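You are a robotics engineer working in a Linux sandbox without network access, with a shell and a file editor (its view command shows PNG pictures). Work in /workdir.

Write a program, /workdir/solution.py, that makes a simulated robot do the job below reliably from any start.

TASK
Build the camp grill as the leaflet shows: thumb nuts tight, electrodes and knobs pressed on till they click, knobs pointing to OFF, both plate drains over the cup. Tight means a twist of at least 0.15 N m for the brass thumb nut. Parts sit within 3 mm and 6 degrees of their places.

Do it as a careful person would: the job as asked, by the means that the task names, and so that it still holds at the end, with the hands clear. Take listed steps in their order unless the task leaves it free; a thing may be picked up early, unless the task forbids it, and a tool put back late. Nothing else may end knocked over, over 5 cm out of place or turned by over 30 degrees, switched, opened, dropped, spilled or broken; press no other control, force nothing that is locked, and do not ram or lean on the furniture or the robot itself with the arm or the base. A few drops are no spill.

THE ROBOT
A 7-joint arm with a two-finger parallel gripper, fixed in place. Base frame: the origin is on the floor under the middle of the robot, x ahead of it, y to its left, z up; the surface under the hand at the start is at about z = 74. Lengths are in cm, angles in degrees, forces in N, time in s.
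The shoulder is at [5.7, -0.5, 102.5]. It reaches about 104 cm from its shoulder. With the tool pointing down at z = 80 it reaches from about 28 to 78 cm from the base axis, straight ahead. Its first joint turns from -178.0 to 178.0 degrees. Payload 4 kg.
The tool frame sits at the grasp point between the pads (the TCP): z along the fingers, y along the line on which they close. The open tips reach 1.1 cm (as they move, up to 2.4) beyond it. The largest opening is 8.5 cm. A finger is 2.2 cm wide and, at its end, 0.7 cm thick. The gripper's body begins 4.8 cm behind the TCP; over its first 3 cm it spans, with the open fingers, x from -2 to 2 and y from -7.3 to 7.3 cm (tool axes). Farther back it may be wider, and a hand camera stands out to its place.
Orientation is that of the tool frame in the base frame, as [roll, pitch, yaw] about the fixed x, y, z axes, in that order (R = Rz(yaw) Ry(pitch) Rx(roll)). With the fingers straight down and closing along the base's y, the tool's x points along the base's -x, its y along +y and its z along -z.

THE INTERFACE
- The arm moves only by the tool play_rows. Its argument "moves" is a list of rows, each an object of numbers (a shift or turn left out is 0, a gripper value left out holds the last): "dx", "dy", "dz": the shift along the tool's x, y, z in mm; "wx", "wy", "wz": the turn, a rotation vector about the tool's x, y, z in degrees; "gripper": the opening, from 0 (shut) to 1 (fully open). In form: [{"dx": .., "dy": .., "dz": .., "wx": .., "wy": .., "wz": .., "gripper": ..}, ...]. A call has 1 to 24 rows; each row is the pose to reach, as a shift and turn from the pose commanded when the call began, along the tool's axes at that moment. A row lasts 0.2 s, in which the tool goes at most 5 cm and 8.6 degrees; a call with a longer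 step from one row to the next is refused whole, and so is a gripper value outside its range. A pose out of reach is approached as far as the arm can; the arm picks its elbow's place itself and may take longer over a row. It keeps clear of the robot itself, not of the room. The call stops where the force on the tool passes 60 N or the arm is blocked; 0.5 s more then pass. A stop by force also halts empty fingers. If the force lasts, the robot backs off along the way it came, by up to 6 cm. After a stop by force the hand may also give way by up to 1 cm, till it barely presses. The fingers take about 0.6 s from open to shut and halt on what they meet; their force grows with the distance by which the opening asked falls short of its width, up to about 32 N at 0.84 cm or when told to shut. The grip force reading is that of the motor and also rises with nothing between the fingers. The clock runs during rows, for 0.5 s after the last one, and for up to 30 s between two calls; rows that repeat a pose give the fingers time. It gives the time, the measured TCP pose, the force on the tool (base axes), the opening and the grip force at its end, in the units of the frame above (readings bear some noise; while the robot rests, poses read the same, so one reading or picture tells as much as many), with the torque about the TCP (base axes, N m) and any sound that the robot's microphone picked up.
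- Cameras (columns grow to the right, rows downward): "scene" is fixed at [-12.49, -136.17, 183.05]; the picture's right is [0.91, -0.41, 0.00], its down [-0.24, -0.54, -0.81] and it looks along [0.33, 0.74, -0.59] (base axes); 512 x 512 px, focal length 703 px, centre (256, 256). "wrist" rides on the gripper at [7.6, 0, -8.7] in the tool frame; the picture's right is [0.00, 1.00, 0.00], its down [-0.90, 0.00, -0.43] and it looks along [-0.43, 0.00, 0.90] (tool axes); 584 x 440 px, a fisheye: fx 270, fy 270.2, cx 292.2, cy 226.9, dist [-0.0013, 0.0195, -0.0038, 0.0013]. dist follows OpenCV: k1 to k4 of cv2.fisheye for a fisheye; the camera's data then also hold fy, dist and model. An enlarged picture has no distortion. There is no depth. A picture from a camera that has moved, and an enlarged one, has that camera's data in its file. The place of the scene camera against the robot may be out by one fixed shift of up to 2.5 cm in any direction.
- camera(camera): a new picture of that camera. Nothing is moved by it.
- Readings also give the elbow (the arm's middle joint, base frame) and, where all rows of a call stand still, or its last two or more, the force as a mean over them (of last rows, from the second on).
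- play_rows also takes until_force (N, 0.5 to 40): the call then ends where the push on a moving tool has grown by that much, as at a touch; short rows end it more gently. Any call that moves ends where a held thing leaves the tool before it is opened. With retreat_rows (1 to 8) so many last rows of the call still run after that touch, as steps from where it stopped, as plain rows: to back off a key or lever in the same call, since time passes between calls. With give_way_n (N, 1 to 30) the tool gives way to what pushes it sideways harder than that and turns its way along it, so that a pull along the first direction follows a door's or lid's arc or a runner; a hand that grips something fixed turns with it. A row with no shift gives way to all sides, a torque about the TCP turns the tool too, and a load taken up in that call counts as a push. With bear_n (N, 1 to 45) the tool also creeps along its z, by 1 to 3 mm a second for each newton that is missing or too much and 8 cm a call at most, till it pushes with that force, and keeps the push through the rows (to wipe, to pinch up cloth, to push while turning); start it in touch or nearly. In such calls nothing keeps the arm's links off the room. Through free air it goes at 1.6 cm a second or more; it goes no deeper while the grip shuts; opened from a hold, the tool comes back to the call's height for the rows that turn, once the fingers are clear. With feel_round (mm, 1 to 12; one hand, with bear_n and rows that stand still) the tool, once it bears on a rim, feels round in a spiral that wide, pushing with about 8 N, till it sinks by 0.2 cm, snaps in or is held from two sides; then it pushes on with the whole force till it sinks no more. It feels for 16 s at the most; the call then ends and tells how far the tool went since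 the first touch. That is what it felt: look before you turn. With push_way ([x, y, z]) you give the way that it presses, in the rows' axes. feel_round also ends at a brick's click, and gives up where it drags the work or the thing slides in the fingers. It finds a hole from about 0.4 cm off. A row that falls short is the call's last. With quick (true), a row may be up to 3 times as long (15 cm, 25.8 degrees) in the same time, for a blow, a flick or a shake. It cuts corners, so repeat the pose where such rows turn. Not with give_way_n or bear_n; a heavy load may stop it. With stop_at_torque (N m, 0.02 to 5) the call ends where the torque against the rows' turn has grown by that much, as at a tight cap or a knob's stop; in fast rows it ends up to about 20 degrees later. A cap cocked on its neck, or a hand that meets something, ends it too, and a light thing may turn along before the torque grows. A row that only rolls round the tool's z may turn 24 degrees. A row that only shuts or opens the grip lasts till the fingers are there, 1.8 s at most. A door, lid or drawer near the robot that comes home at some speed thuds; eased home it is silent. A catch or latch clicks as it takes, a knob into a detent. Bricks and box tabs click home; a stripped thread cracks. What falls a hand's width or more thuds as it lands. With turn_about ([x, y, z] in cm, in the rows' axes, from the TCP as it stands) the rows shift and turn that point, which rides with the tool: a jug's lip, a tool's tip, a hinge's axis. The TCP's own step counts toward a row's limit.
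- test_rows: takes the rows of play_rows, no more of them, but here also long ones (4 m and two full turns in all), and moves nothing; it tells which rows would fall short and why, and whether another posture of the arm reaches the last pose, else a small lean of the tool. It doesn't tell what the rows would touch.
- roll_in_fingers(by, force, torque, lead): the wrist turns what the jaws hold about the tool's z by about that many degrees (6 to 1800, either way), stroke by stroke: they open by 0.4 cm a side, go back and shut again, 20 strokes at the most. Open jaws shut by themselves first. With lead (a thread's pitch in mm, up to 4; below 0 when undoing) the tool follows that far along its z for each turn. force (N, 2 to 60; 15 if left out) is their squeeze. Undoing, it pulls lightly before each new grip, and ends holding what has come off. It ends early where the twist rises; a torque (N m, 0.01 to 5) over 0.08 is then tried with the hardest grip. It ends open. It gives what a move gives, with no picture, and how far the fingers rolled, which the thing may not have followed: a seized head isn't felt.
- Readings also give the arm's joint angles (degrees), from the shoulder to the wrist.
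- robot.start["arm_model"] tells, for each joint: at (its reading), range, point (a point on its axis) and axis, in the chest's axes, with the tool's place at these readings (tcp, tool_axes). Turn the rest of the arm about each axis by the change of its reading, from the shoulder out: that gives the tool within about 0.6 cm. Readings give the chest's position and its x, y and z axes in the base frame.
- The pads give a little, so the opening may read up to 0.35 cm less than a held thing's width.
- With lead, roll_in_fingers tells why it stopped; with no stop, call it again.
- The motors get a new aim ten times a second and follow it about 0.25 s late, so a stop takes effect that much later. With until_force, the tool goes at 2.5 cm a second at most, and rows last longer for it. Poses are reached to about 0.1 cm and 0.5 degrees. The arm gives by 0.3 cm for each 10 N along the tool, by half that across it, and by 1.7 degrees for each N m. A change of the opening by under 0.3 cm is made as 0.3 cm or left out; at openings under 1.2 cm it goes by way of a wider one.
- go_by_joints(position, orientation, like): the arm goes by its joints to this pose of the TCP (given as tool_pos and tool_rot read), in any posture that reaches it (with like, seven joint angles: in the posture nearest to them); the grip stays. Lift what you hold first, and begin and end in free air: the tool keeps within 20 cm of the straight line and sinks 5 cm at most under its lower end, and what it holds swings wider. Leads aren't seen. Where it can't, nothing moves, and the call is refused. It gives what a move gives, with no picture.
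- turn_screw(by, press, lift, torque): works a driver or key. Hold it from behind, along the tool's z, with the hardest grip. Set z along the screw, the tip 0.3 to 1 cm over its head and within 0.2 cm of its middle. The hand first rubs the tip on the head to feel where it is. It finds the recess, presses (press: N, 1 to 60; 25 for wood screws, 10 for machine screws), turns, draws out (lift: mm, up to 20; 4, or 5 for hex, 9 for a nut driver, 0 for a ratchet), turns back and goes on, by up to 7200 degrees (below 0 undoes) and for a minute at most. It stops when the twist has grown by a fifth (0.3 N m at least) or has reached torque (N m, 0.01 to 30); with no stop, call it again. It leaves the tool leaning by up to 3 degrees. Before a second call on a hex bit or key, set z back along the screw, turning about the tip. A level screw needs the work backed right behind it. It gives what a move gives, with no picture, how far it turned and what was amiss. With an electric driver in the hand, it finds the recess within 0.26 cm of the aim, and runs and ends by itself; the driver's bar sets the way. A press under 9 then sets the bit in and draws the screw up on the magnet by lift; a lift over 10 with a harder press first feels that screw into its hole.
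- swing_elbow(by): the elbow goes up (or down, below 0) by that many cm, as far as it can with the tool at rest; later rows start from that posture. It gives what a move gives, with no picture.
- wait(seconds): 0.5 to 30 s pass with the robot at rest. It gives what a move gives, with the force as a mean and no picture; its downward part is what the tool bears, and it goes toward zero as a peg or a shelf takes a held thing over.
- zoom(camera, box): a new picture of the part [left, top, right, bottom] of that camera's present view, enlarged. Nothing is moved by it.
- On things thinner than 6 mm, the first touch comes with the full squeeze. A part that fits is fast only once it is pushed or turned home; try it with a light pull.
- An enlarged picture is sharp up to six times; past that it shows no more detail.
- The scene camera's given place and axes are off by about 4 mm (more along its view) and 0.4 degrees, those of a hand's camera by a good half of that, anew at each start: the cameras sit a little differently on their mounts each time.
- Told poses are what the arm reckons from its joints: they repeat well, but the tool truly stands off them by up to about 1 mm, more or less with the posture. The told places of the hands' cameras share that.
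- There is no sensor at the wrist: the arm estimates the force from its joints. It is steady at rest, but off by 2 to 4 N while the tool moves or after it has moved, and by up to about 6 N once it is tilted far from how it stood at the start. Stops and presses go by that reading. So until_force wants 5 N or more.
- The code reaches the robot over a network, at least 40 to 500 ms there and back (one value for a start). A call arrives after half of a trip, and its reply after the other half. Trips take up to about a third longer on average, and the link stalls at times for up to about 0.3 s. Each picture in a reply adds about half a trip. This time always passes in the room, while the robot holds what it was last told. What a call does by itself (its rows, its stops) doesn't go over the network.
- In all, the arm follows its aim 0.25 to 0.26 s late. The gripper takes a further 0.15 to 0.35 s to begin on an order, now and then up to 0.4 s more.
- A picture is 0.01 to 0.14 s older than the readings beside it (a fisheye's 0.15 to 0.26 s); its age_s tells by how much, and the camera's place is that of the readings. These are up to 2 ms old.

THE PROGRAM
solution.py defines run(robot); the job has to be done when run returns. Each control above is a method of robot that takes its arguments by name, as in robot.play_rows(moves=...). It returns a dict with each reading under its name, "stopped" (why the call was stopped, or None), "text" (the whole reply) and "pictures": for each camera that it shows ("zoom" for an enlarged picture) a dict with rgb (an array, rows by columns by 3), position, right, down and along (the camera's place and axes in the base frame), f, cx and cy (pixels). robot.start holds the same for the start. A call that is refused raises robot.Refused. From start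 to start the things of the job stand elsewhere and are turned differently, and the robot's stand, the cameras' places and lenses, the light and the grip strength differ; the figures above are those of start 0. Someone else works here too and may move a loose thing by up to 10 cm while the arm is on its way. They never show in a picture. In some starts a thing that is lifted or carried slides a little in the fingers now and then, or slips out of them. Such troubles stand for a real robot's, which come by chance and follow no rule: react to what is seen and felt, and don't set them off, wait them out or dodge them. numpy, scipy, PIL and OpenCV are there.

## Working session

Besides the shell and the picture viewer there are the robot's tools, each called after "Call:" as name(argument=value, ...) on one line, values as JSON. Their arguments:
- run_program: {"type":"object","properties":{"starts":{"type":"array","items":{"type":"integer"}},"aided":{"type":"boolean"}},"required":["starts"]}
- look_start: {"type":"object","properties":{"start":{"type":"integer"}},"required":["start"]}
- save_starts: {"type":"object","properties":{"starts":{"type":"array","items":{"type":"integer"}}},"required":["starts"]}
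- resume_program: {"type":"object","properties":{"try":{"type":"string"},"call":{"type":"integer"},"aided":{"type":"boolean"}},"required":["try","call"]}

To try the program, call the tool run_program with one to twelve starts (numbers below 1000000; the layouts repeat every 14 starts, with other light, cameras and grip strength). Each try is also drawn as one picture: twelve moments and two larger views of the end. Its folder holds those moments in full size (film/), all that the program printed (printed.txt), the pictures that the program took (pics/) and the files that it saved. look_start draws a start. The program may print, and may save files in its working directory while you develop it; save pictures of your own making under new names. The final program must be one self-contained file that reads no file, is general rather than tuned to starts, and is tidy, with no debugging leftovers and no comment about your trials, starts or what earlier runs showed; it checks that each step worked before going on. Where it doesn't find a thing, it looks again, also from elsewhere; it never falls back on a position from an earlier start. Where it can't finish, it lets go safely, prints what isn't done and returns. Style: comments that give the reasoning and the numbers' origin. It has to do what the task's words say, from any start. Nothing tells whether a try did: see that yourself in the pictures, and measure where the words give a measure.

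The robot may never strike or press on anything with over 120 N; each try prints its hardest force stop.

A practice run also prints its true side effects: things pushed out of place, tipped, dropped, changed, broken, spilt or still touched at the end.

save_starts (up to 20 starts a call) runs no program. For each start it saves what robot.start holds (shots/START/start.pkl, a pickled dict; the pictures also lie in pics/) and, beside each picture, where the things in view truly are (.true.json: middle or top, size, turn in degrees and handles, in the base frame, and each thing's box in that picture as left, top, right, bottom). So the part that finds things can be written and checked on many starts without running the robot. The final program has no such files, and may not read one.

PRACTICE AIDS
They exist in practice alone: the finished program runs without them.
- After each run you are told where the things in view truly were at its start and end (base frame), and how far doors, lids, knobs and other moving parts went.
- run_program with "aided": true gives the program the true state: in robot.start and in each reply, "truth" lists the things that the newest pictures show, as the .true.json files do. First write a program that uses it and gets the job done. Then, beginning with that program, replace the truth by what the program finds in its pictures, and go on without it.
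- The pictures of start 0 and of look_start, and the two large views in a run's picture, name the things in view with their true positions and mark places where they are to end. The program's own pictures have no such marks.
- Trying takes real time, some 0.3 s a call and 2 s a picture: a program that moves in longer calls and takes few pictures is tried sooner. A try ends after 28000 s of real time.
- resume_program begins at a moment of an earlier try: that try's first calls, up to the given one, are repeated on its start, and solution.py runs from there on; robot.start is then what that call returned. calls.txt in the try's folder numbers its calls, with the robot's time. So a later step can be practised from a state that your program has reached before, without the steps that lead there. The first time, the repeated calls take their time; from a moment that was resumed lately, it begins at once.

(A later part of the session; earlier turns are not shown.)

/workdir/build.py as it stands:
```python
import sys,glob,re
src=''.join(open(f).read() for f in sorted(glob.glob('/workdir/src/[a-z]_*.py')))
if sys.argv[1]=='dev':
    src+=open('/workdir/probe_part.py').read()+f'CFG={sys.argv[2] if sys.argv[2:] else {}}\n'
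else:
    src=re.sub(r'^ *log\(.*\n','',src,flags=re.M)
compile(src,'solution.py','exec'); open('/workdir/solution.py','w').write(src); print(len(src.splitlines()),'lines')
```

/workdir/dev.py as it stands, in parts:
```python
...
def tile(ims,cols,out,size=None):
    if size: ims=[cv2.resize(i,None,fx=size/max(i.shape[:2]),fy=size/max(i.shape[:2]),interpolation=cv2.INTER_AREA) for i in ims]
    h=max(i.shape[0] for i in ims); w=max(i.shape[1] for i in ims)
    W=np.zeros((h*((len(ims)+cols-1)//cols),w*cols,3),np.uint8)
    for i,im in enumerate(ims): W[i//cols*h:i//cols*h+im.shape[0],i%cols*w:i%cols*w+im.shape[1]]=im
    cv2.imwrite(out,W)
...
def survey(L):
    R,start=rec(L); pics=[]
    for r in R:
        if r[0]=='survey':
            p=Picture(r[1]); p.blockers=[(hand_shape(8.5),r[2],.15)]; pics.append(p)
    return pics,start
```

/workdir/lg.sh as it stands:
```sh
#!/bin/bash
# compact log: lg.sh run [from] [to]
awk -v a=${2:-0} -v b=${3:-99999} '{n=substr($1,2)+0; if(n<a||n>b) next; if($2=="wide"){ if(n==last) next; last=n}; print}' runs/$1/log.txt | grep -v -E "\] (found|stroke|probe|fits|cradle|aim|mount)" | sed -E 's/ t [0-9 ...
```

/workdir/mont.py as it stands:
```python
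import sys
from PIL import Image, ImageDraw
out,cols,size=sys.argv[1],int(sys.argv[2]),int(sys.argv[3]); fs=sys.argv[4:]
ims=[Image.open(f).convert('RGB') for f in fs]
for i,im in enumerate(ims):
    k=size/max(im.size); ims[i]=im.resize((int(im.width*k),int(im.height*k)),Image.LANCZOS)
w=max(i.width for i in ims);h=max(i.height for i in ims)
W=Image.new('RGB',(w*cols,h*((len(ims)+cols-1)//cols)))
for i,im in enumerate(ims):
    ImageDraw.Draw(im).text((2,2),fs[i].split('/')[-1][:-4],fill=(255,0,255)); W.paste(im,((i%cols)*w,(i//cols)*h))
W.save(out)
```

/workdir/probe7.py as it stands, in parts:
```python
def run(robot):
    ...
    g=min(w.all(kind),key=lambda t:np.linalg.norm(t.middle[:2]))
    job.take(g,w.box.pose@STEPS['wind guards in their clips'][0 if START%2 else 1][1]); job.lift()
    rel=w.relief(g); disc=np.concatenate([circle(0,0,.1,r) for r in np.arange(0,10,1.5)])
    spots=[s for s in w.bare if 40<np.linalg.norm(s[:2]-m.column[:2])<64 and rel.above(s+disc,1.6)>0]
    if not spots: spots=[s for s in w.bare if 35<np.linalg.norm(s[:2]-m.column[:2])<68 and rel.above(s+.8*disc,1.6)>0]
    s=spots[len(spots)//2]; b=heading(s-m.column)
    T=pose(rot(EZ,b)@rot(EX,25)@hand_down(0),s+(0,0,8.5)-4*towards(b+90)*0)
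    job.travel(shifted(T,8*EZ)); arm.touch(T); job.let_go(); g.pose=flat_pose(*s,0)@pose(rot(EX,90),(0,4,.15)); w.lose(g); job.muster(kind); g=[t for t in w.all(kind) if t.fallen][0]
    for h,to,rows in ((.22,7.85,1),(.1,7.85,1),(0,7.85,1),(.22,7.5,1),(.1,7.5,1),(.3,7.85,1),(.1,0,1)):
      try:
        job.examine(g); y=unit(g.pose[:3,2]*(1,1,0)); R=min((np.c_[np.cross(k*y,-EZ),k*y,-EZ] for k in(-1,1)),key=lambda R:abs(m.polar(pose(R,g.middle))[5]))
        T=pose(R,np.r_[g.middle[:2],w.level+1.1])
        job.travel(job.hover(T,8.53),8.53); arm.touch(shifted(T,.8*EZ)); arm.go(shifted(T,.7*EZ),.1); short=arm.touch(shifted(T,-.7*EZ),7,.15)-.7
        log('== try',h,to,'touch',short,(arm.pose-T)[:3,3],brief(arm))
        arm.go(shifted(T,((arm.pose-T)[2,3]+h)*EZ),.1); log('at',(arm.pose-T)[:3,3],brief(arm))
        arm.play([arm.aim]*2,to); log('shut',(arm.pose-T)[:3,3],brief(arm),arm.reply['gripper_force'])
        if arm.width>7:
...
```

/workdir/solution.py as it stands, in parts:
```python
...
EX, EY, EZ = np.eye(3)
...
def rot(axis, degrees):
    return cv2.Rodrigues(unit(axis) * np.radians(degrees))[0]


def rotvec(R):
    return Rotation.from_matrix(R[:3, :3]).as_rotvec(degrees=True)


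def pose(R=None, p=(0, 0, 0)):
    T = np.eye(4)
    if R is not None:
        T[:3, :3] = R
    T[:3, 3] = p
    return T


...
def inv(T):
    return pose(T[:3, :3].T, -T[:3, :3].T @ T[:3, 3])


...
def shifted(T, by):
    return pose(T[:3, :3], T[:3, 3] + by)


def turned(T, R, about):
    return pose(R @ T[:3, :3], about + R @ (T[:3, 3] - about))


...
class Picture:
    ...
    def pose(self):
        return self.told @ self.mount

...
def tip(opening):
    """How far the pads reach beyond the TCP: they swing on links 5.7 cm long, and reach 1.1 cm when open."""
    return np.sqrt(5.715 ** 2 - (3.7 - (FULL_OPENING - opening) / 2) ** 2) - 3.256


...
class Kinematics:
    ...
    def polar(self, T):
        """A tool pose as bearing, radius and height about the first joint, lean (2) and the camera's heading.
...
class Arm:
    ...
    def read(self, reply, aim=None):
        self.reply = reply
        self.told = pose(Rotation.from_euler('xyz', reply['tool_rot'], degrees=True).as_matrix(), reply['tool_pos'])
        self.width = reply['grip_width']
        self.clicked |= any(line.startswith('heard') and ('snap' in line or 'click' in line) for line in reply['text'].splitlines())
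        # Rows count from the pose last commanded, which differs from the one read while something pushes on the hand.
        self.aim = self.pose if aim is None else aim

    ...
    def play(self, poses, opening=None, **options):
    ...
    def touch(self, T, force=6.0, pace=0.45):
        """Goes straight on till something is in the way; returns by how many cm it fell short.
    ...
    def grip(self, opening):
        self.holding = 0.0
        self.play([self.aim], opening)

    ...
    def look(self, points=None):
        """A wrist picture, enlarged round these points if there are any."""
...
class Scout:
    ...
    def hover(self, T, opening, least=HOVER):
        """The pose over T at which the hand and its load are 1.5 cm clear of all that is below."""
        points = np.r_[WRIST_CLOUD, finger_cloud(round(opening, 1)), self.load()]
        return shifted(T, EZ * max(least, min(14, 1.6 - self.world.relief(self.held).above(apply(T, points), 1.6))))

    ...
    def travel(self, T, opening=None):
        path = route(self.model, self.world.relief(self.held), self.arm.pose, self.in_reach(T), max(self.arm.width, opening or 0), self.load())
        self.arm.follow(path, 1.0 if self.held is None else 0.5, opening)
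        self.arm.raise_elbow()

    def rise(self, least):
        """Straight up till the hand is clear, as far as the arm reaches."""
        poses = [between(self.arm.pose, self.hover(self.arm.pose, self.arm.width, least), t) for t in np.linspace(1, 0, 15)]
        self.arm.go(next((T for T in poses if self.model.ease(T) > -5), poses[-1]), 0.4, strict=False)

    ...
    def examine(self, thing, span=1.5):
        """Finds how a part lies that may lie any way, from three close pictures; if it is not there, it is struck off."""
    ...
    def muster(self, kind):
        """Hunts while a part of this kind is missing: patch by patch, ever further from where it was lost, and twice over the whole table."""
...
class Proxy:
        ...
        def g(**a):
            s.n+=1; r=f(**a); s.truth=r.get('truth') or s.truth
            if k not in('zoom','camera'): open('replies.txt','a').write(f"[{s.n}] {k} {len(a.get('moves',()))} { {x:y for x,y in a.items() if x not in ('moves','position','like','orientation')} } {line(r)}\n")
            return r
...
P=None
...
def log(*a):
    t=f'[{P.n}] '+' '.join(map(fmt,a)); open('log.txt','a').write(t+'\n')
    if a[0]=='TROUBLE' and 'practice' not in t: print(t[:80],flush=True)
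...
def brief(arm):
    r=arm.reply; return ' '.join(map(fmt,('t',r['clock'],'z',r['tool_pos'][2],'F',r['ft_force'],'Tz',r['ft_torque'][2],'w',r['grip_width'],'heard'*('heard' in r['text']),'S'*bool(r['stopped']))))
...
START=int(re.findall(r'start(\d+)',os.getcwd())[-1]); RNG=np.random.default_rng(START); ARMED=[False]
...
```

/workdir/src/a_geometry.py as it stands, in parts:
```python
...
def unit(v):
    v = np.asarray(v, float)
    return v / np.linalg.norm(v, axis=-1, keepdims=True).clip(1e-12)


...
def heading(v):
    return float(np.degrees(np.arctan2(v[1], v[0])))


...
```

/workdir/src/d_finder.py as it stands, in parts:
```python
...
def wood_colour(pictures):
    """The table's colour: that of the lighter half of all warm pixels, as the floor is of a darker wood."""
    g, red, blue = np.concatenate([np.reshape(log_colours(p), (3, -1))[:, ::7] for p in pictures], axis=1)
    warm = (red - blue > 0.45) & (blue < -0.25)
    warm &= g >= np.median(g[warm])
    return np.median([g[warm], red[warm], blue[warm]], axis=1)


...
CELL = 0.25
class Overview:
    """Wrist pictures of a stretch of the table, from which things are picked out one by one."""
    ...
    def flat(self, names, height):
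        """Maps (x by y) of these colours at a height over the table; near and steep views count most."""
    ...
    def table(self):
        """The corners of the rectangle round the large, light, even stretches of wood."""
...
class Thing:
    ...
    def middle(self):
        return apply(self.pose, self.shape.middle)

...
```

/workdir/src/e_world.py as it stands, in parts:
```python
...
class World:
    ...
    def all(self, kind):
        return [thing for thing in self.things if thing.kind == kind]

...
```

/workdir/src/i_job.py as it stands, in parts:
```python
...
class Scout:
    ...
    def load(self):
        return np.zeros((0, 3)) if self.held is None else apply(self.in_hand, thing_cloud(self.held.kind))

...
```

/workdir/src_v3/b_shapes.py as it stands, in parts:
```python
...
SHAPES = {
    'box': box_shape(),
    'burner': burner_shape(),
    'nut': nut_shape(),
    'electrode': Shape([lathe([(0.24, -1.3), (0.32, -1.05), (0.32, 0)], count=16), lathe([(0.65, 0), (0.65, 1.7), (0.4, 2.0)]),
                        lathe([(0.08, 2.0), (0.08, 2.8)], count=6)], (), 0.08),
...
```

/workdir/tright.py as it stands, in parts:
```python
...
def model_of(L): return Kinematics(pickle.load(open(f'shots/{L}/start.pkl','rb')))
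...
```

Call:
run_program(starts=[15,16], aided=true)

```text
start 15: the program ran to its end; ended at 426 s after 197 calls; force stops 0; side effects: none; picture: runs/031_start15/film.png
truly, at the start (base frame, cm): green fire box middle [42.8, 34.2, 77.7], turned -147.0 degrees; burner tube middle [13.1, 42.8, 75.5], turned -145.0 degrees; heat tent middle [70.2, -12.4, 75.1], turned -90.0 degrees; flat cooking plate middle [28.4, 61.2, 75.3], turned -139.0 degrees; burner tube middle [17.1, 45.7, 75.5], turned -145.0 degrees; heat tent middle [59.7, -3.6, 75.1], turned -77.0 degrees; ribbed cooking plate middle [65.5, 16.9, 75.3], turned -38.0 degrees; side wind guard middle [10.1, 71.2, 78.6], turned 45.0 degrees; side wind guard middle [12.6, 68.7, 78.6], turned 45.0 degrees; back wind guard middle [15.1, 66.3, 78.6], turned 45.0 degrees; drip cup middle [3.1, 58.7, 75.8], turned 59.0 degrees; brass thumb nut middle [55.7, 3.3, 75.0], turned -36.0 degrees; spark electrode middle [49.1, 13.0, 74.6], turned -94.0 degrees; grey gas knob middle [87.3, 1.2, 75.4], turned -66.0 degrees; brass thumb nut middle [76.9, 7.8, 75.0], turned -74.0 degrees; spark electrode middle [73.1, 28.8, 74.6], turned -44.0 degrees
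truly, at the end (base frame, cm): green fire box middle [42.8, 34.2, 77.7], turned -147.0 degrees; burner tube middle [13.1, 42.8, 75.5], turned -145.0 degrees; heat tent middle [70.2, -12.4, 75.1], turned -90.0 degrees; flat cooking plate middle [28.4, 61.2, 75.3], turned -139.0 degrees; burner tube middle [17.1, 45.7, 75.5], turned -145.0 degrees; heat tent middle [59.7, -3.6, 75.1], turned -77.0 degrees; ribbed cooking plate middle [65.5, 16.9, 75.3], turned -38.0 degrees; side wind guard middle [10.1, 71.2, 78.6], turned 45.0 degrees; side wind guard middle [12.6, 68.7, 78.6], turned 45.0 degrees; back wind guard middle [-12.3, 64.3, 74.1], turned 103.0 degrees; drip cup middle [3.1, 58.7, 75.8], turned 59.0 degrees; brass thumb nut middle [55.7, 3.3, 75.0], turned -36.0 degrees; spark electrode middle [49.1, 13.0, 74.6], turned -94.0 degrees; grey gas knob middle [87.3, 1.2, 75.4], turned -66.0 degrees; brass thumb nut middle [76.9, 7.8, 75.0], turned -74.0 degrees; spark electrode middle [73.1, 28.8, 74.6], turned -44.0 degrees
[136] TROUBLE the arm was stopped on its way: stopped in row 4: the held thing l

start 16: the program ran to its end; ended at 393 s after 198 calls; force stops 0; side effects: none; picture: runs/031_start16/film.png
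truly, at the start (base frame, cm): green fire box middle [48.1, 9.2, 77.7], turned -87.0 degrees; burner tube middle [32.4, 37.8, 75.5], turned 172.0 degrees; heat tent middle [33.8, -17.6, 75.1], turned -120.0 degrees; flat cooking plate middle [53.7, 36.7, 75.3], turned -93.0 degrees; burner tube middle [37.4, 37.1, 75.5], turned 172.0 degrees; heat tent middle [36.6, -30.8, 75.1], turned -179.0 degrees; ribbed cooking plate middle [52.7, -20.1, 75.3], turned -94.0 degrees; side wind guard middle [47.5, 57.6, 78.6], turned 25.0 degrees; side wind guard middle [49.0, 54.5, 78.6], turned 25.0 degrees; back wind guard middle [50.5, 51.3, 78.6], turned 25.0 degrees; drip cup middle [34.0, 62.1, 75.8], turned 105.0 degrees; brass thumb nut middle [74.5, -16.5, 75.0], turned -91.0 degrees; spark electrode middle [77.7, -11.1, 74.6], turned 10.0 degrees; grey gas knob middle [56.5, -35.8, 75.4], turned -132.0 degrees; brass thumb nut middle [66.0, -38.3, 75.0], turned -32.0 degrees; spark electrode middle [29.4, -33.1, 74.6], turned 81.0 degrees
truly, at the end (base frame, cm): green fire box middle [48.1, 9.2, 77.7], turned -87.0 degrees; burner tube middle [32.4, 37.8, 75.5], turned 172.0 degrees; heat tent middle [33.8, -17.6, 75.1], turned -120.0 degrees; flat cooking plate middle [53.7, 36.7, 75.3], turned -93.0 degrees; burner tube middle [37.4, 37.1, 75.5], turned 172.0 degrees; heat tent middle [36.6, -30.8, 75.1], turned -179.0 degrees; ribbed cooking plate middle [52.7, -20.1, 75.3], turned -94.0 degrees; side wind guard middle [47.5, 57.6, 78.6], turned 26.0 degrees; side wind guard middle [36.3, -44.0, 74.1], turned -51.0 degrees; back wind guard middle [50.5, 51.3, 78.6], turned 26.0 degrees; drip cup middle [34.0, 62.1, 75.8], turned 105.0 degrees; brass thumb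 nut middle [74.5, -16.5, 75.0], turned -91.0 degrees; spark electrode middle [77.7, -11.1, 74.6], turned 10.0 degrees; grey gas knob middle [56.5, -35.8, 75.4], turned -132.0 degrees; brass thumb nut middle [66.0, -38.3, 75.0], turned -32.0 degrees; spark electrode middle [29.4, -33.1, 74.6], turned 81.0 degrees
[159] TROUBLE the arm was stopped on its way: stopped in row 4: the held thing l
```

```bash
cd /workdir; for s in 15 16; do W=140 ./lg.sh 031_start$s 40 230 | grep -E "try|\] at|shut|lifted|carried|TROU|\] \(\(" | sed -E 's/\([-0-9. ]+\) z/z/'; echo; done
```

```text
[67] == try 0.22 7.85 touch -0.02 z 75.04 F (-2.5 1.2 -0.2) w 8.52  S
[68] at z 75.26 F (-1.2 1.5 -0.6) w 8.52  
[69] shut z 75.36 F (-1.8 1.5 1.3) w 8.24  S 0.60
[70] lifted z 78.33 F (-1.9 3.2 -0.2) w 7.88   0.1 None
[71] (((-9.8 63.8 74.1) 90))
[75] carried z 85.38 F (-2.0 2.1 0.6) w 7.88   (((-9.8 63.8 74.1) 90))
[89] == try 0.1 7.85 touch -0.02 z 75.05 F (-1.0 0.6 1.2) w 8.52  S
[90] at z 75.15 F (-2.1 0.4 0.3) w 8.52  
[91] shut z 75.73 F (-1.4 2.9 3.2) w 7.28  S 1.50
[92] lifted z 78.63 F (-1.2 1.6 0.3) w 7.88   0.1 None
[93] (((-10.1 63.9 74.1) 90))
[97] carried z 85.74 F (-2.4 2.2 0.0) w 7.88   (((-10.1 63.9 74.1) 90))
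[111] == try 0 7.85 touch -0.01 z 75.06 F (-2.2 1.9 0.3) w 8.52  S
[112] at z 75.06 F (-2.2 2.1 -0.2) w 8.52  
[113] shut z 75.48 F (-2.0 -0.5 2.4) w 7.88  S 0.80
[114] lifted z 78.44 F (-1.7 2.4 0.0) w 7.84   0.1 None
[115] (((-10.3 64.0 74.1) 90))
[119] carried z 85.48 F (-2.3 1.1 0.3) w 7.84   (((-10.3 64.0 74.1) 90))
[133] == try 0.22 7.5 touch -0.0 z 75.06 F (-3.1 2.0 1.3) w 8.52  S
[134] at z 75.29 F (-1.4 2.5 -1.0) w 8.52  
[135] shut z 75.73 F (-1.6 1.4 5.5) w 7.4   6.40
[136] TROUBLE the arm was stopped on its way: stopped in row 4: the held thing left the tool; the commanded pose is now the measured one
[149] == try 0.1 7.5 touch -0.01 z 75.06 F (-3.7 1.3 0.1) w 8.52  S
[150] at z 75.07 F (-3.7 1.9 -0.8) w 8.48  
[151] shut z 75.83 F (-1.7 2.6 -0.5) w 7.04  S 0.20
[152] lifted z 78.78 F (-2.3 1.5 -0.5) w 7.48   0.2 None
[153] (((-11.2 64.0 74.1) 90))
[157] carried z 85.82 F (-2.6 0.2 -0.1) w 7.48   (((-11.2 64.0 74.1) 90))
[171] == try 0.3 7.85 touch 0.0 z 75.07 F (0.4 1.6 1.4) w 8.52  S
[172] at z 75.32 F (-2.6 0.5 0.4) w 8.48  
[173] shut z 75.4 F (-3.6 1.5 2.4) w 7.96   1.30
[174] lifted z 78.33 F (-4.1 1.5 0.4) w 7.88   0.1 None
[175] (((-11.4 64.1 74.1) 90))
[179] carried z 85.4 F (-2.7 0.3 0.4) w 7.88   (((-11.4 64.1 74.1) 90))
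[193] == try 0.1 0 touch -0.01 z 75.05 F (-1.8 1.8 0.0) w 8.52  S
[194] at z 75.18 F (-2.9 2.7 -0.8) w 8.52  
[195] shut z 76.61 F (-1.2 1.6 18.5) w 0.0   8.40

[68] == try 0.22 7.85 touch 0.02 z 75.08 F (1.0 -0.8 -1.1) w 8.51  S
[69] at z 75.35 F (0.6 -0.6 -2.0) w 8.51  
[70] shut z 75.49 F (-0.3 0.1 1.0) w 7.87   2.00
[71] lifted z 78.3 F (-0.2 -0.7 -1.9) w 7.84   0.1 None
[72] (((33.0 -45.7 74.1) 90))
[76] carried z 85.33 F (1.0 -1.3 -0.9) w 7.84   (((33.0 -45.7 74.1) 90))
[90] == try 0.1 7.85 touch 0.04 z 75.1 F (0.0 -0.3 0.8) w 8.51  S
[91] at z 75.2 F (0.5 -0.5 -0.3) w 8.51  
[92] shut z 75.42 F (0.1 -0.6 3.1) w 7.94   3.50
[93] lifted z 78.15 F (0.1 0.5 -0.9) w 7.84   0.2 None
[94] (((33.0 -45.8 74.1) 90))
[98] carried z 85.22 F (0.6 0.9 -0.4) w 7.84   (((33.0 -45.8 74.1) 90))
[112] == try 0 7.85 touch 0.07 z 75.13 F (-0.9 -1.1 2.2) w 8.51  S
[113] at z 75.13 F (-0.8 -0.9 1.8) w 8.51  
[114] shut z 75.57 F (-2.0 -0.9 1.5) w 7.87  S 0.30
[115] lifted z 78.48 F (-0.3 0.5 -2.2) w 7.84   0.0 None
[116] (((33.6 -45.5 74.1) 90))
[120] carried z 85.58 F (1.1 -0.1 -0.5) w 7.84   (((33.6 -45.5 74.1) 90))
[134] == try 0.22 7.5 touch 0.04 z 75.1 F (-0.2 0.8 1.3) w 8.51  S
[135] at z 75.31 F (0.2 0.3 0.6) w 8.51  
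[136] shut z 75.73 F (-1.6 0.2 1.0) w 7.52  S 0.00
[137] lifted z 78.7 F (0.2 -0.3 0.4) w 7.52   0.0 None
[138] (((34.4 -44.8 74.1) 90))
[142] carried z 85.7 F (-0.4 0.4 -1.0) w 7.49   (((34.4 -44.8 74.1) 90))
[156] == try 0.1 7.5 touch 0.04 z 75.1 F (0.2 0.8 -0.6) w 8.51  S
[157] at z 75.21 F (0.6 0.8 -1.8) w 8.51  
[158] shut z 75.76 F (-1.5 0.9 7.3) w 7.33   7.70
[159] TROUBLE the arm was stopped on its way: stopped in row 4: the held thing left the tool; the commanded pose is now the measured one
[172] == try 0.3 7.85 touch 0.05 z 75.11 F (-0.4 -1.1 0.4) w 8.51  S
[173] at z 75.37 F (-0.1 -0.8 -0.9) w 8.51  
[174] shut z 75.5 F (0.6 0.9 1.4) w 7.87   1.50
[175] lifted z 78.4 F (-0.1 -1.3 -1.4) w 7.84   0.0 None
[176] (((34.7 -44.7 74.1) 90))
[180] carried z 85.37 F (0.6 1.6 -0.7) w 7.84   (((34.7 -44.7 74.1) 90))
[194] == try 0.1 0 touch 0.06 z 75.13 F (-0.3 0.5 1.8) w 8.51  S
[195] at z 75.22 F (-0.1 0.8 0.7) w 8.51  
[196] shut z 76.71 F (1.6 0.8 22.5) w 0.29   5.00
```

```bash
cd /workdir
python3 - <<'EOF'
from tright import *
for L in range(14):
    W=pickle.load(open(f'W{L}.pkl','rb')); m=model_of(L); c=W.table-m.column[:2]
    E=[(c[i],c[(i+1)%4]) for i in range(4)]
    def d(e):
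        t=unit(e[1]-e[0]); n=np.array([t[1],-t[0]]); n*=np.sign(n@(c.mean(0)-e[0])); t=np.array([-n[1],n[0]])
        return n@e[0],heading(n),sorted([t@e[0],t@e[1]]),n,t
    e=max(map(d,E),key=lambda x:x[0]); n,t=e[3:]
    loc=lambda p:(round(float(n@(p[:2]-m.column[:2])-e[0])),round(float(t@(p[:2]-m.column[:2]))))
    print(L,'edge %.1f normal %.0f span %.0f %.0f depth %.0f'%(e[0],e[1],*e[2],np.ptp(c@n)),m.column[:2].round(1),round(m.shoulder[2],1),{k:[loc(x.middle) for x in W.all(k)] for k in('box','rack','block','leaflet')},'burn',[loc(x.middle) for x in W.all('burner')])
EOF
python3 mont.py pics/m.jpg 4 380 $(for i in 0 1 2 3 4 5 6 7 8 9 10 11; do echo shots/$i/pics/*scene.png; done)
```

```text
Traceback (most recent call last):
  File "<stdin>", line 10, in <module>
  File "/workdir/src/d_finder.py", line 216, in middle
    return apply(self.pose, self.shape.middle)
                            ^^^^^^^^^^^^^^^^^
AttributeError: 'NoneType' object has no attribute 'middle'
```

View /workdir/pics/m.jpg

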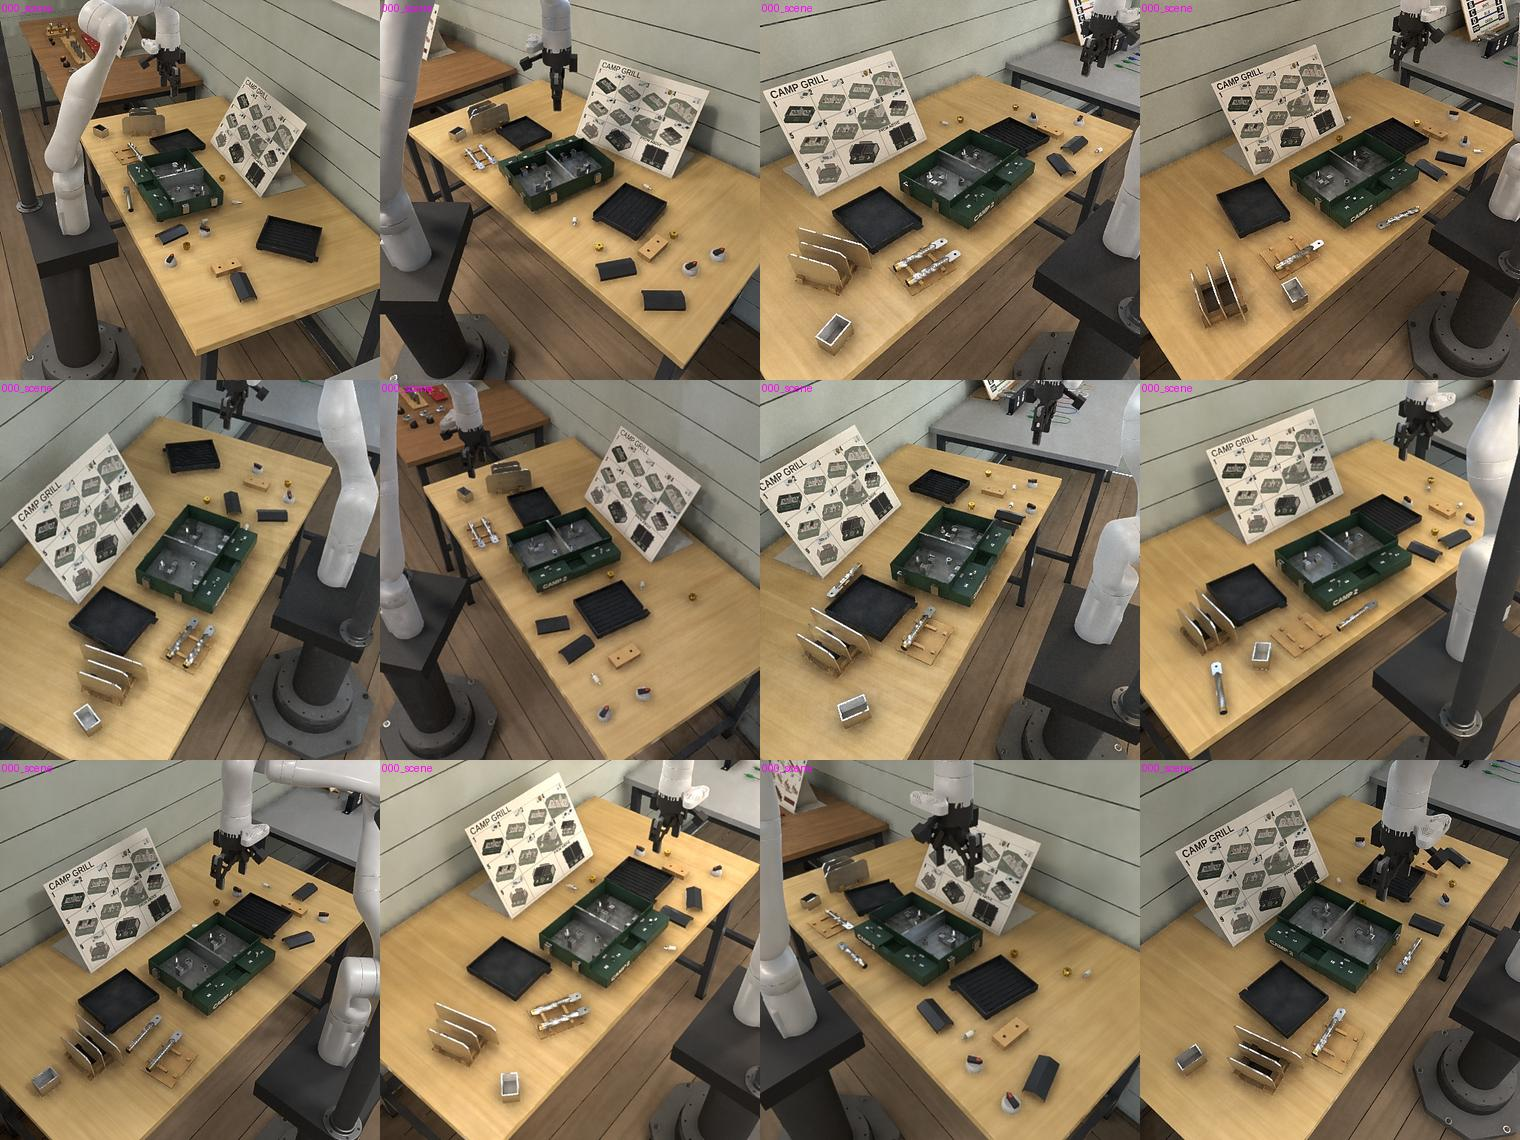

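```bash
cd /workdir && cat tright.py | head -12; cat > tw.py <<'EOF'
from tright import *
def world_L(L):
    W=pickle.load(open(f'/workdir/W{L}.pkl','rb'))
    for t in W.things: t.shape=SHAPES[t.kind]; t.parts=[t]; t.fallen=False; t.mishaps=0
    return W,model_of(L)
EOF
python3 - <<'EOF'
from tw import *
for L in range(14):
    W,m=world_L(L); c=W.table-m.column[:2]
    E=[(c[i],c[(i+1)%4]) for i in range(4)]
    def d(e):
        t=unit(e[1]-e[0]); n=np.array([t[1],-t[0]]); n*=np.sign(n@(c.mean(0)-e[0])); t=np.array([-n[1],n[0]])
        return n@e[0],heading(n),sorted([t@e[0],t@e[1]]),n,t
    e=max(map(d,E),key=lambda x:x[0]); n,t=e[3:]
    loc=lambda p:(round(float(n@(p[:2]-m.column[:2])-e[0])),round(float(t@(p[:2]-m.column[:2]))))
    print(L,'edge %.1f n %.0f span %.0f %.0f depth %.0f'%(e[0],e[1],*e[2],np.ptp(c@n)),round(m.shoulder[2],1),*[k+str(loc(x.middle)) for k in('box','rack','block','leaflet') for x in W.all(k)],'cr',[loc(x.middle) for x in W.all('burner') if x.middle[2]>W.level+1.2][:1])
EOF
```

```text
from tsearch import *
def model_of(L): return Kinematics(pickle.load(open(f'shots/{L}/start.pkl','rb')))
def full_world(d):
    L=int(d['name'][:2])%14; W=pickle.load(open(f'W{L}.pkl','rb')); return W
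if __name__=='__main__':
  names=sys.argv[1:]
  for d in drops():
    if d['name'] not in FIX or (names and not any(n in d['name']+d['kind'] for n in names)): continue
    L=int(d['name'][:2])%14; m=model_of(L); w=world_of(d,list(FIX.values())); kind=d['kind']
    w.things=[t for t in w.things if not any(k==t.kind and np.allclose(T,t.pose) for k,_,T in FIX.values())]
    W=pickle.load(open(f'W{L}.pkl','rb')); w.bare,w.plain=W.bare,W.plain
    if kind in GUARDS:
0 edge 16.8 n -0 span -60 70 depth 70 102.5 box(20, 5) rack(26, 52) block(19, -38) leaflet(54, 10) cr [(16, 34)]
1 edge 28.3 n 45 span -66 64 depth 71 102.5 box(22, -2) rack(25, 44) block(19, -43) leaflet(55, -8) cr [(12, 25)]
2 edge 21.6 n 0 span -55 75 depth 70 102.5 box(20, 9) rack(21, 54) block(19, -33) leaflet(54, 21) cr [(10, 37)]
3 edge 16.5 n -0 span -40 89 depth 70 102.5 box(21, 24) rack(15, 75) block(19, -18) leaflet(54, 22) cr [(11, 54)]
4 edge 16.8 n -0 span -50 80 depth 70 102.5 box(20, 15) rack(21, 60) block(19, -28) leaflet(50, 23) cr [(6, 41)]
5 edge 28.4 n 45 span -66 64 depth 71 102.5 box(26, 0) rack(29, 46) block(19, -43) leaflet(58, 2) cr []
6 edge -35.8 n -0 span -86 61 depth 133 102.5 box(78, -6) rack(89, 36) block(82, -47) leaflet(116, -4) cr [(74, 20)]
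7 edge 21.6 n 0 span -65 64 depth 70 102.5 box(21, 2) rack(25, 45) block(19, -43) leaflet(57, -5) cr []
8 edge 21.7 n 0 span -65 65 depth 71 102.5 box(22, -1) rack(25, 45) block(19, -42) leaflet(57, 4) cr [(11, 31)]
9 edge 26.8 n -0 span -60 70 depth 70 102.5 box(19, 3) rack(23, 54) block(19, -38) leaflet(54, -6) cr [(13, 31)]
10 edge 16.7 n -0 span -60 70 depth 71 102.5 box(24, 4) rack(25, 52) block(19, -38) leaflet(52, 11) cr [(11, 30)]
11 edge 21.8 n -0 span -45 85 depth 71 102.5 box(26, 23) rack(17, 64) block(19, -22) leaflet(55, 20) cr [(10, 48)]
12 edge 16.8 n -0 span -40 90 depth 70 102.5 box(20, 24) rack(27, 73) block(19, -17) leaflet(50, 29) cr [(6, 51)]
13 edge 28.1 n 45 span -76 54 depth 71 102.5 box(22, -13) rack(27, 38) block(20, -53) leaflet(52, -16) cr []
```

```bash
cd /workdir && cat tfind.py | head -30; grep -n "def rec" -A12 dev.py
```

```text
from dev import *
import time,dev
SC=[]
dev.log=lambda *a:SC.append(f'{a[1][:3]} {a[4]:.2f}' if a[0]=='found' else 'CR '+str([(x[0].round(0).tolist(),round(x[1],2)) for x in a[1]]))
N={'box':'green fire box','flat plate':'flat','ribbed plate':'ribbed','tent':'tent','knob':'knob','burner':'burner','cup':'cup','side guard':'side wind','back guard':'back wind','nut':'nut','electrode':'electrode'}
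PER={'tent':180,'cup':180,'side guard':180,'back guard':180,'nut':60}
for L in map(int,sys.argv[1:]):
    pics,start=survey(L); t0=time.time(); cal=pickle.load(open('cal14.pkl','rb'))[L]; SC.clear()
    for p in pics: p.mount=cal[1]
    wood=wood_colour(pics); O=Overview(pics,(-40,-100),(120,110),cal[0][2,3],wood)
    s=recognise(O,'box',1)[0][0]
    W=World(Thing('box',cal[0]),wood,O); W.take_stock(O); print(L,f'box {s:.2f}',*SC,end=' ')
    for th in W.things:
        tr=[t for t in start['truth'] if N.get(th.kind,'zz') in t['name']]
        if not tr: continue
        k=th.kind
        t=min(tr,key=lambda t:np.linalg.norm(th.pose[:2,3]-t['centre'][:2])); d=np.linalg.norm(th.pose[:2,3]-t['centre'][:2])
        y=heading(th.pose[:3,2 if k=='electrode' else 0]); dy=wrap(y+180*(k=='electrode')-t['yaw'],PER.get(th.kind,360))
        if (d>.7 or abs(dy)>12) and not (k=='knob' and d>3): print(f'[{th.kind} {d:.1f} {dy:.0f}]',end='')
    print([k for k in KIT if W.lacks(k)],round(time.time()-t0,1))
    for t in W.things: t.shape=None
    pickle.dump(W,open(f'W{L}.pkl','wb'))
52:def rec(L):
53-    f=glob.glob(f'/workdir/runs/0[01][09]_start{L+14}/rec.pkl')[0]
54-    R,start=pickle.load(open(f,'rb')); return R,start
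55-def survey(L):
56-    R,start=rec(L); pics=[]
57-    for r in R:
58-        if r[0]=='survey':
59-            p=Picture(r[1]); p.blockers=[(hand_shape(8.5),r[2],.15)]; pics.append(p)
60-    return pics,start
```

```bash
cd /workdir && cat > ttab.py <<'EOF'
from dev import *
ims=[]
for L in map(int,sys.argv[1:]):
    pics,start=survey(L); cal=pickle.load(open('cal14.pkl','rb'))[L]
    for p in pics: p.mount=cal[1]
    wood=wood_colour(pics); O=Overview(pics,(-40,-100),(120,110),cal[0][2,3],wood)
    maps=O.flat(['wood','brightness'],0)
    im=np.stack([maps['wood']*200,(maps['brightness']+1.2)*160,(maps['brightness']+1.2)*160],-1).clip(0,255).astype(np.uint8)
    c=O.table(); cv2.polylines(im,[np.rint((c-O.low)/CELL)[:,::-1].astype(np.int32)],True,(0,0,255),2); ims.append(im[::-1,::-1])
    print(L,np.linalg.norm(c[[1,3]]-c[0],axis=1).round(1),heading(c[1]-c[0]).__round__(2))
tile(ims,3,'pics/m.jpg',480)
EOF
python3 ttab.py 6 0 1 7 9 13
```

```text
6 [133.2 147.2] 179.52
0 [129.8  70.5] 90.0
1 [130.1  70.5] 135.0
7 [129.3  70.3] 90.12
9 [129.5  70.5] 90.0
13 [129.6  71.1] 135.0
```

View /workdir/pics/m.jpg

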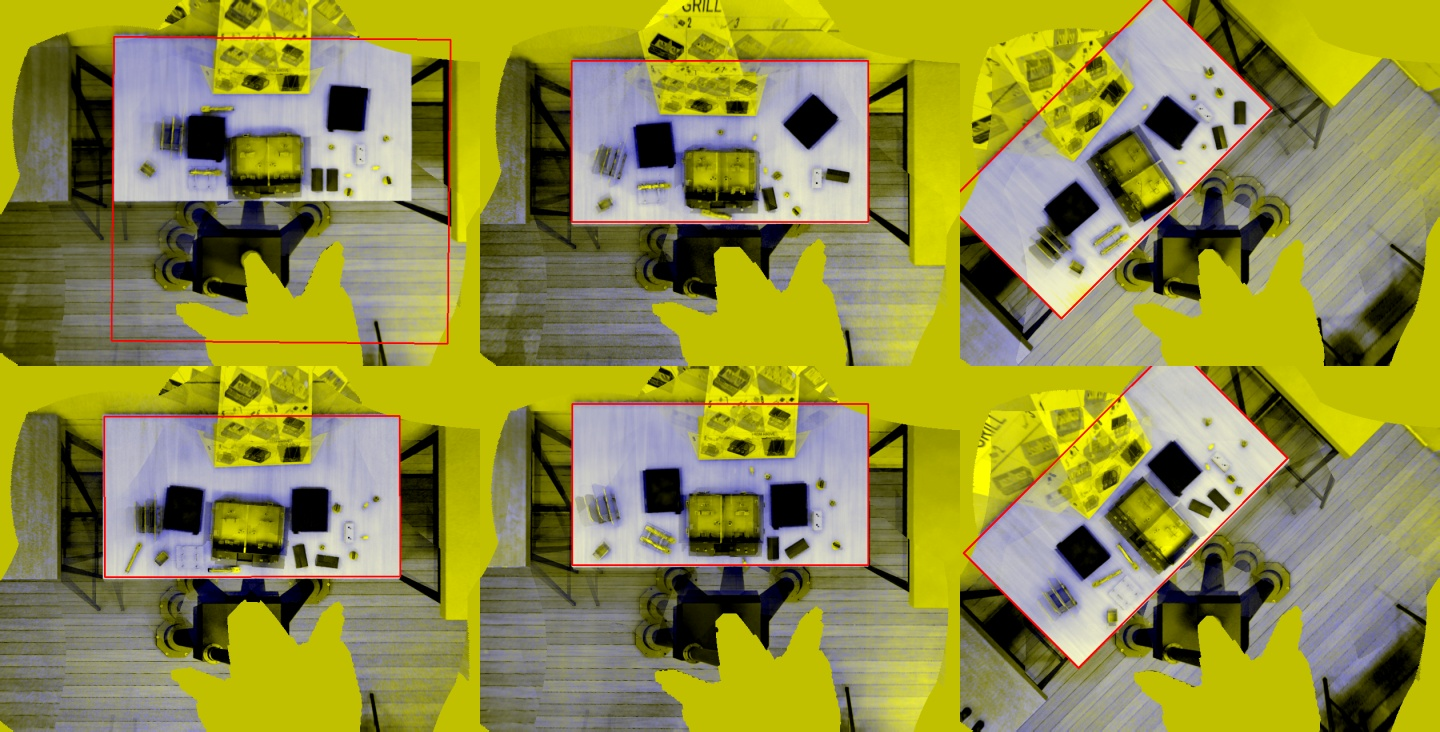

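```bash
cd /workdir && python3 - <<'EOF'
s=open('probe7.py').read()
i=s.index("    for h,to,rows in")
s=s[:i]+'''    def tr():
        arm.look(); return [(t['centre'][:2],t.get('yaw')) for t in P.truth if t['name'].startswith(kind[:4]) and t.get('tilt',0)>60]
    half=8.9 if START%2 else 5.8
    for name,opening,force,turn,far,off in (('A',8.53,7,60,0,0),('B',8.53,14,-60,0,0),('C',8.53,7,45,10,0),('D',8.53,3,-60,0,0),('C2',8.53,7,-25,-10,0),('E',0,7,0,7,.7),('F',0,3,0,-6,.7),('G',0,7,60,0,0)):
      try:
        job.examine(g); y=unit(g.pose[:3,0]*(1,1,0)); R=min((np.c_[np.cross(k*y,-EZ),k*y,-EZ] for k in(-1,1)),key=lambda R:abs(m.polar(pose(R,g.middle))[5]+turn/2))
        way=unit(np.cross(y,EZ)); way*=np.sign(way@(s-g.middle)*np.sign(far or 1)) 
        p=g.middle+off*half*y-(name=='F')*5.6*way*np.sign(far)
        T=pose(R,np.r_[p[:2],w.level+tip(opening)+.3*(name!='F')])
        job.travel(job.hover(T,8.53),opening); before=tr(); arm.touch(shifted(T,-.7*EZ),6,.3); A=arm.aim
        n=20; rows=[A]*3+[shifted(turned(A,rot(EZ,turn*k/n),A[:3,3]),way*far*k/n) for k in range(1,n+1)]
        arm.play(rows,bear_n=force,give_way_n=9,push_way=(-A[2,:3]).tolist())
        log('== try',name,'hand',(arm.pose-A)[:3,3],rotvec(arm.pose@inv(A)),brief(arm),arm.reply['text'].splitlines()[-1][:60])
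        job.rise(7); log('   before',before,'after',tr()); g.pose=shifted(turned(g.pose,rot(EZ,turn),g.middle),way*far*(.5 if off else 1))
      except Trouble as e:
        log('TROUBLE',str(e)); arm.grip(8.53); job.rise(5)
        if g not in w.things: job.muster(kind); g=[t for t in w.all(kind) if t.fallen][0]
'''
open('probe8.py','w').write(s)
EOF
python3 build.py dev "{}" && cat probe8.py >> solution.py
```

```text
2517 lines
```

Call:
run_program(starts=[15,16], aided=true)

```text
start 15: the program ran to its end; ended at 384 s after 163 calls; force stops 0; side effects: none; picture: runs/032_start15/film.png
truly, at the start (base frame, cm): green fire box middle [42.8, 34.2, 77.7], turned -147.0 degrees; burner tube middle [13.1, 42.8, 75.5], turned -145.0 degrees; heat tent middle [70.2, -12.4, 75.1], turned -90.0 degrees; flat cooking plate middle [28.4, 61.2, 75.3], turned -139.0 degrees; burner tube middle [17.1, 45.7, 75.5], turned -145.0 degrees; heat tent middle [59.7, -3.6, 75.1], turned -77.0 degrees; ribbed cooking plate middle [65.5, 16.9, 75.3], turned -38.0 degrees; side wind guard middle [10.1, 71.2, 78.6], turned 45.0 degrees; side wind guard middle [12.6, 68.7, 78.6], turned 45.0 degrees; back wind guard middle [15.1, 66.3, 78.6], turned 45.0 degrees; drip cup middle [3.1, 58.7, 75.8], turned 59.0 degrees; brass thumb nut middle [55.7, 3.3, 75.0], turned -36.0 degrees; spark electrode middle [49.1, 13.0, 74.6], turned -94.0 degrees; grey gas knob middle [87.3, 1.2, 75.4], turned -66.0 degrees; brass thumb nut middle [76.9, 7.8, 75.0], turned -74.0 degrees; spark electrode middle [73.1, 28.8, 74.6], turned -44.0 degrees
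truly, at the end (base frame, cm): green fire box middle [42.8, 34.2, 77.7], turned -147.0 degrees; burner tube middle [13.1, 42.8, 75.5], turned -145.0 degrees; heat tent middle [70.2, -12.4, 75.1], turned -90.0 degrees; flat cooking plate middle [28.4, 61.2, 75.3], turned -139.0 degrees; burner tube middle [17.1, 45.7, 75.5], turned -145.0 degrees; heat tent middle [59.7, -3.6, 75.1], turned -77.0 degrees; ribbed cooking plate middle [65.5, 16.9, 75.3], turned -38.0 degrees; side wind guard middle [10.1, 71.2, 78.6], turned 45.0 degrees; side wind guard middle [12.6, 68.7, 78.6], turned 45.0 degrees; back wind guard middle [-10.3, 65.0, 74.1], turned 79.0 degrees; drip cup middle [3.1, 58.7, 75.8], turned 59.0 degrees; brass thumb nut middle [55.7, 3.3, 75.0], turned -36.0 degrees; spark electrode middle [49.1, 13.0, 74.6], turned -94.0 degrees; grey gas knob middle [87.3, 1.2, 75.4], turned -66.0 degrees; brass thumb nut middle [76.9, 7.8, 75.0], turned -74.0 degrees; spark electrode middle [73.1, 28.8, 74.6], turned -44.0 degrees

start 16: the program ran to its end; ended at 356 s after 162 calls; force stops 0; side effects: none; picture: runs/032_start16/film.png
truly, at the start (base frame, cm): green fire box middle [48.1, 9.2, 77.7], turned -87.0 degrees; burner tube middle [32.4, 37.8, 75.5], turned 172.0 degrees; heat tent middle [33.8, -17.6, 75.1], turned -120.0 degrees; flat cooking plate middle [53.7, 36.7, 75.3], turned -93.0 degrees; burner tube middle [37.4, 37.1, 75.5], turned 172.0 degrees; heat tent middle [36.6, -30.8, 75.1], turned -179.0 degrees; ribbed cooking plate middle [52.7, -20.1, 75.3], turned -94.0 degrees; side wind guard middle [47.5, 57.6, 78.6], turned 25.0 degrees; side wind guard middle [49.0, 54.5, 78.6], turned 25.0 degrees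; back wind guard middle [50.5, 51.3, 78.6], turned 25.0 degrees; drip cup middle [34.0, 62.1, 75.8], turned 105.0 degrees; brass thumb nut middle [74.5, -16.5, 75.0], turned -91.0 degrees; spark electrode middle [77.7, -11.1, 74.6], turned 10.0 degrees; grey gas knob middle [56.5, -35.8, 75.4], turned -132.0 degrees; brass thumb nut middle [66.0, -38.3, 75.0], turned -32.0 degrees; spark electrode middle [29.4, -33.1, 74.6], turned 81.0 degrees
truly, at the end (base frame, cm): green fire box middle [48.1, 9.2, 77.7], turned -87.0 degrees; burner tube middle [32.4, 37.8, 75.5], turned 172.0 degrees; heat tent middle [33.8, -17.6, 75.1], turned -120.0 degrees; flat cooking plate middle [53.7, 36.7, 75.3], turned -93.0 degrees; burner tube middle [37.4, 37.1, 75.5], turned 172.0 degrees; heat tent middle [36.6, -30.8, 75.1], turned -179.0 degrees; ribbed cooking plate middle [52.7, -20.1, 75.3], turned -94.0 degrees; side wind guard middle [47.5, 57.6, 78.6], turned 26.0 degrees; side wind guard middle [30.2, -50.1, 74.1], turned -106.0 degrees; back wind guard middle [50.5, 51.3, 78.6], turned 26.0 degrees; drip cup middle [34.0, 62.1, 75.8], turned 105.0 degrees; brass thumb nut middle [74.5, -16.5, 75.0], turned -91.0 degrees; spark electrode middle [77.7, -11.1, 74.6], turned 10.0 degrees; grey gas knob middle [56.5, -35.8, 75.4], turned -132.0 degrees; brass thumb nut middle [66.0, -38.3, 75.0], turned -32.0 degrees; spark electrode middle [29.4, -33.1, 74.6], turned 81.0 degrees
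```

```bash
cd /workdir; for s in 15 16; do W=170 ./lg.sh 032_start$s 40 230 | grep -E "try|before|TROU" ; echo; done
```

```text
[67] == try A hand (-0.04 0.24 -0.04) (0.07 -0.07 59.7) z 75.28 F (-1.2 3.2 7.3) w 8.56   chest axes: [[1.0, 0.0, 0.0], [0.0, 1.0, 0.0002], [0.0, -0.0
[69]    before (((-7.3 64.2) 102.0)) after (((-6.9 64.5) 106.0))
[81] == try B hand (0.1 0.29 -0.33) (0.38 0.21 -59.28) z 75.02 F (1.1 -1.8 15.9) w 8.8   chest axes: [[1.0, 0.0, -0.0001], [0.0, 1.0, 0.0004], [0.000
[83]    before (((-6.9 64.5) 106.0)) after (((-7.4 64.8) 101.0))
[94] == try C hand (-9.58 -1.63 0.0) (0.05 -0.08 44.64) z 75.35 F (-1.2 0.0 5.9) w 8.56   chest axes: [[1.0, 0.0, -0.0001], [0.0, 1.0, 0.0001], [0.000
[96]    before (((-7.4 64.8) 101.0)) after (((-16.4 63.5) 136.0))
[108] == try D hand (0.06 0.0 -0.02) (-0.1 -0.05 -59.71) z 75.34 F (-1.8 2.2 2.8) w 8.52   chest axes: [[1.0, 0.0, 0.0], [0.0, 1.0, 0.0001], [0.0, -0.0
[110]    before (((-16.4 63.5) 136.0)) after (((-17.1 63.2) 98.0))
[122] == try C2 hand (9.69 1.46 0.01) (0.11 0.19 -25.07) z 75.34 F (-5.2 3.8 5.2) w 8.56   chest axes: [[1.0, 0.0, 0.0001], [0.0, 1.0, 0.0002], [-0.000
[124]    before (((-17.1 63.2) 98.0)) after (((-7.5 64.6) 75.0))
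[135] == try E hand (-4.84 1.44 0.0) (1.06 -0.29 -0.27) z 76.63 F (0.3 -2.3 9.3) w 0.0   chest axes: [[1.0, -0.0002, -0.0001], [0.0002, 1.0, 0.0002],
[137]    before (((-7.5 64.6) 75.0)) after (((-11.4 66.1) 83.0))
[147] == try F hand (5.98 -0.85 -2.03) (-0.07 0.21 0.0) z 76.66 F (-3.0 0.7 2.5) w 0.0   chest axes: [[1.0, 0.0, 0.0], [0.0, 1.0, 0.0001], [0.0, -0.0
[149]    before (((-11.7 65.1) 83.0)) after (((-10.3 65.0) 78.0))
[161] == try G hand (-0.18 0.27 -0.01) (0.76 0.04 60.05) z 76.64 F (-3.0 3.1 6.3) w 0.0   chest axes: [[1.0, 0.0, 0.0], [0.0, 1.0, 0.0001], [0.0, -0.0
[163]    before (((-10.3 65.0) 78.0)) after (((-10.3 65.0) 79.0))

[68] == try A hand (0.14 -0.2 -0.05) (-0.54 -0.07 59.33) z 75.36 F (0.4 -1.7 7.3) w 8.58   chest axes: [[1.0, 0.0, 0.0001], [0.0, 1.0, -0.0001], [-0.00
[70]    before (((31.7 -46.0) -60.0)) after (((32.0 -46.2) -9.0))
[81] == try B hand (0.13 -0.39 -0.07) (-0.52 -0.65 -59.33) z 75.31 F (-1.3 -0.2 14.8) w 8.64   chest axes: [[1.0, 0.0, 0.0002], [0.0, 1.0, -0.0002], [-0.00
[83]    before (((32.0 -46.2) -9.0)) after (((32.1 -46.5) -66.0))
[95] == try C hand (9.03 3.82 -0.03) (-0.3 0.29 44.6) z 75.37 F (-1.1 0.1 6.3) w 8.58   chest axes: [[1.0, 0.0, 0.0001], [0.0, 1.0, -0.0001], [-0.00
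[97]    before (((32.1 -46.5) -66.0)) after (((41.2 -42.6) -22.0))
[109] == try D hand (-0.0 -0.1 -0.03) (0.08 -0.07 -59.78) z 75.38 F (1.4 -0.3 2.4) w 8.51   chest axes: [[1.0, 0.0, 0.0], [0.0, 1.0, 0.0], [0.0, 0.0, 1.
[111]    before (((41.2 -42.6) -22.0)) after (((41.7 -42.4) -55.0))
[122] == try C2 hand (-7.95 -5.74 -0.01) (-0.02 -0.23 -24.84) z 75.39 F (3.1 1.9 6.4) w 8.58   chest axes: [[1.0, 0.0, 0.0], [0.0, 1.0, -0.0001], [0.0, 0.0
[124]    before (((41.7 -42.4) -55.0)) after (((33.7 -48.1) -79.0))
[135] == try E hand (-6.63 -1.39 -0.03) (-0.24 -0.35 -0.07) z 76.68 F (2.5 0.5 6.4) w 0.0   chest axes: [[1.0, 0.0, 0.0], [0.0, 1.0, -0.0001], [0.0, 0.0
[137]    before (((33.7 -48.1) -79.0)) after (((27.1 -49.4) -82.0))
[147] == try F hand (4.84 0.66 -2.58) (-0.04 0.3 -0.55) z 73.11 F (-16.1 -0.7 3.7) w 0.0   chest axes: [[1.0, 0.0, 0.0003], [0.0, 1.0, -0.0001], [-0.00
[149]    before (((27.1 -49.4) -82.0)) after (((30.2 -50.2) -107.0))
[160] == try G hand (0.08 -0.3 -0.02) (-0.41 -0.09 59.96) z 76.69 F (0.8 -1.2 7.0) w 0.0   chest axes: [[1.0, 0.0, 0.0001], [0.0, 1.0, -0.0001], [-0.00
[162]    before (((30.2 -50.2) -107.0)) after (((30.2 -50.1) -106.0))
```

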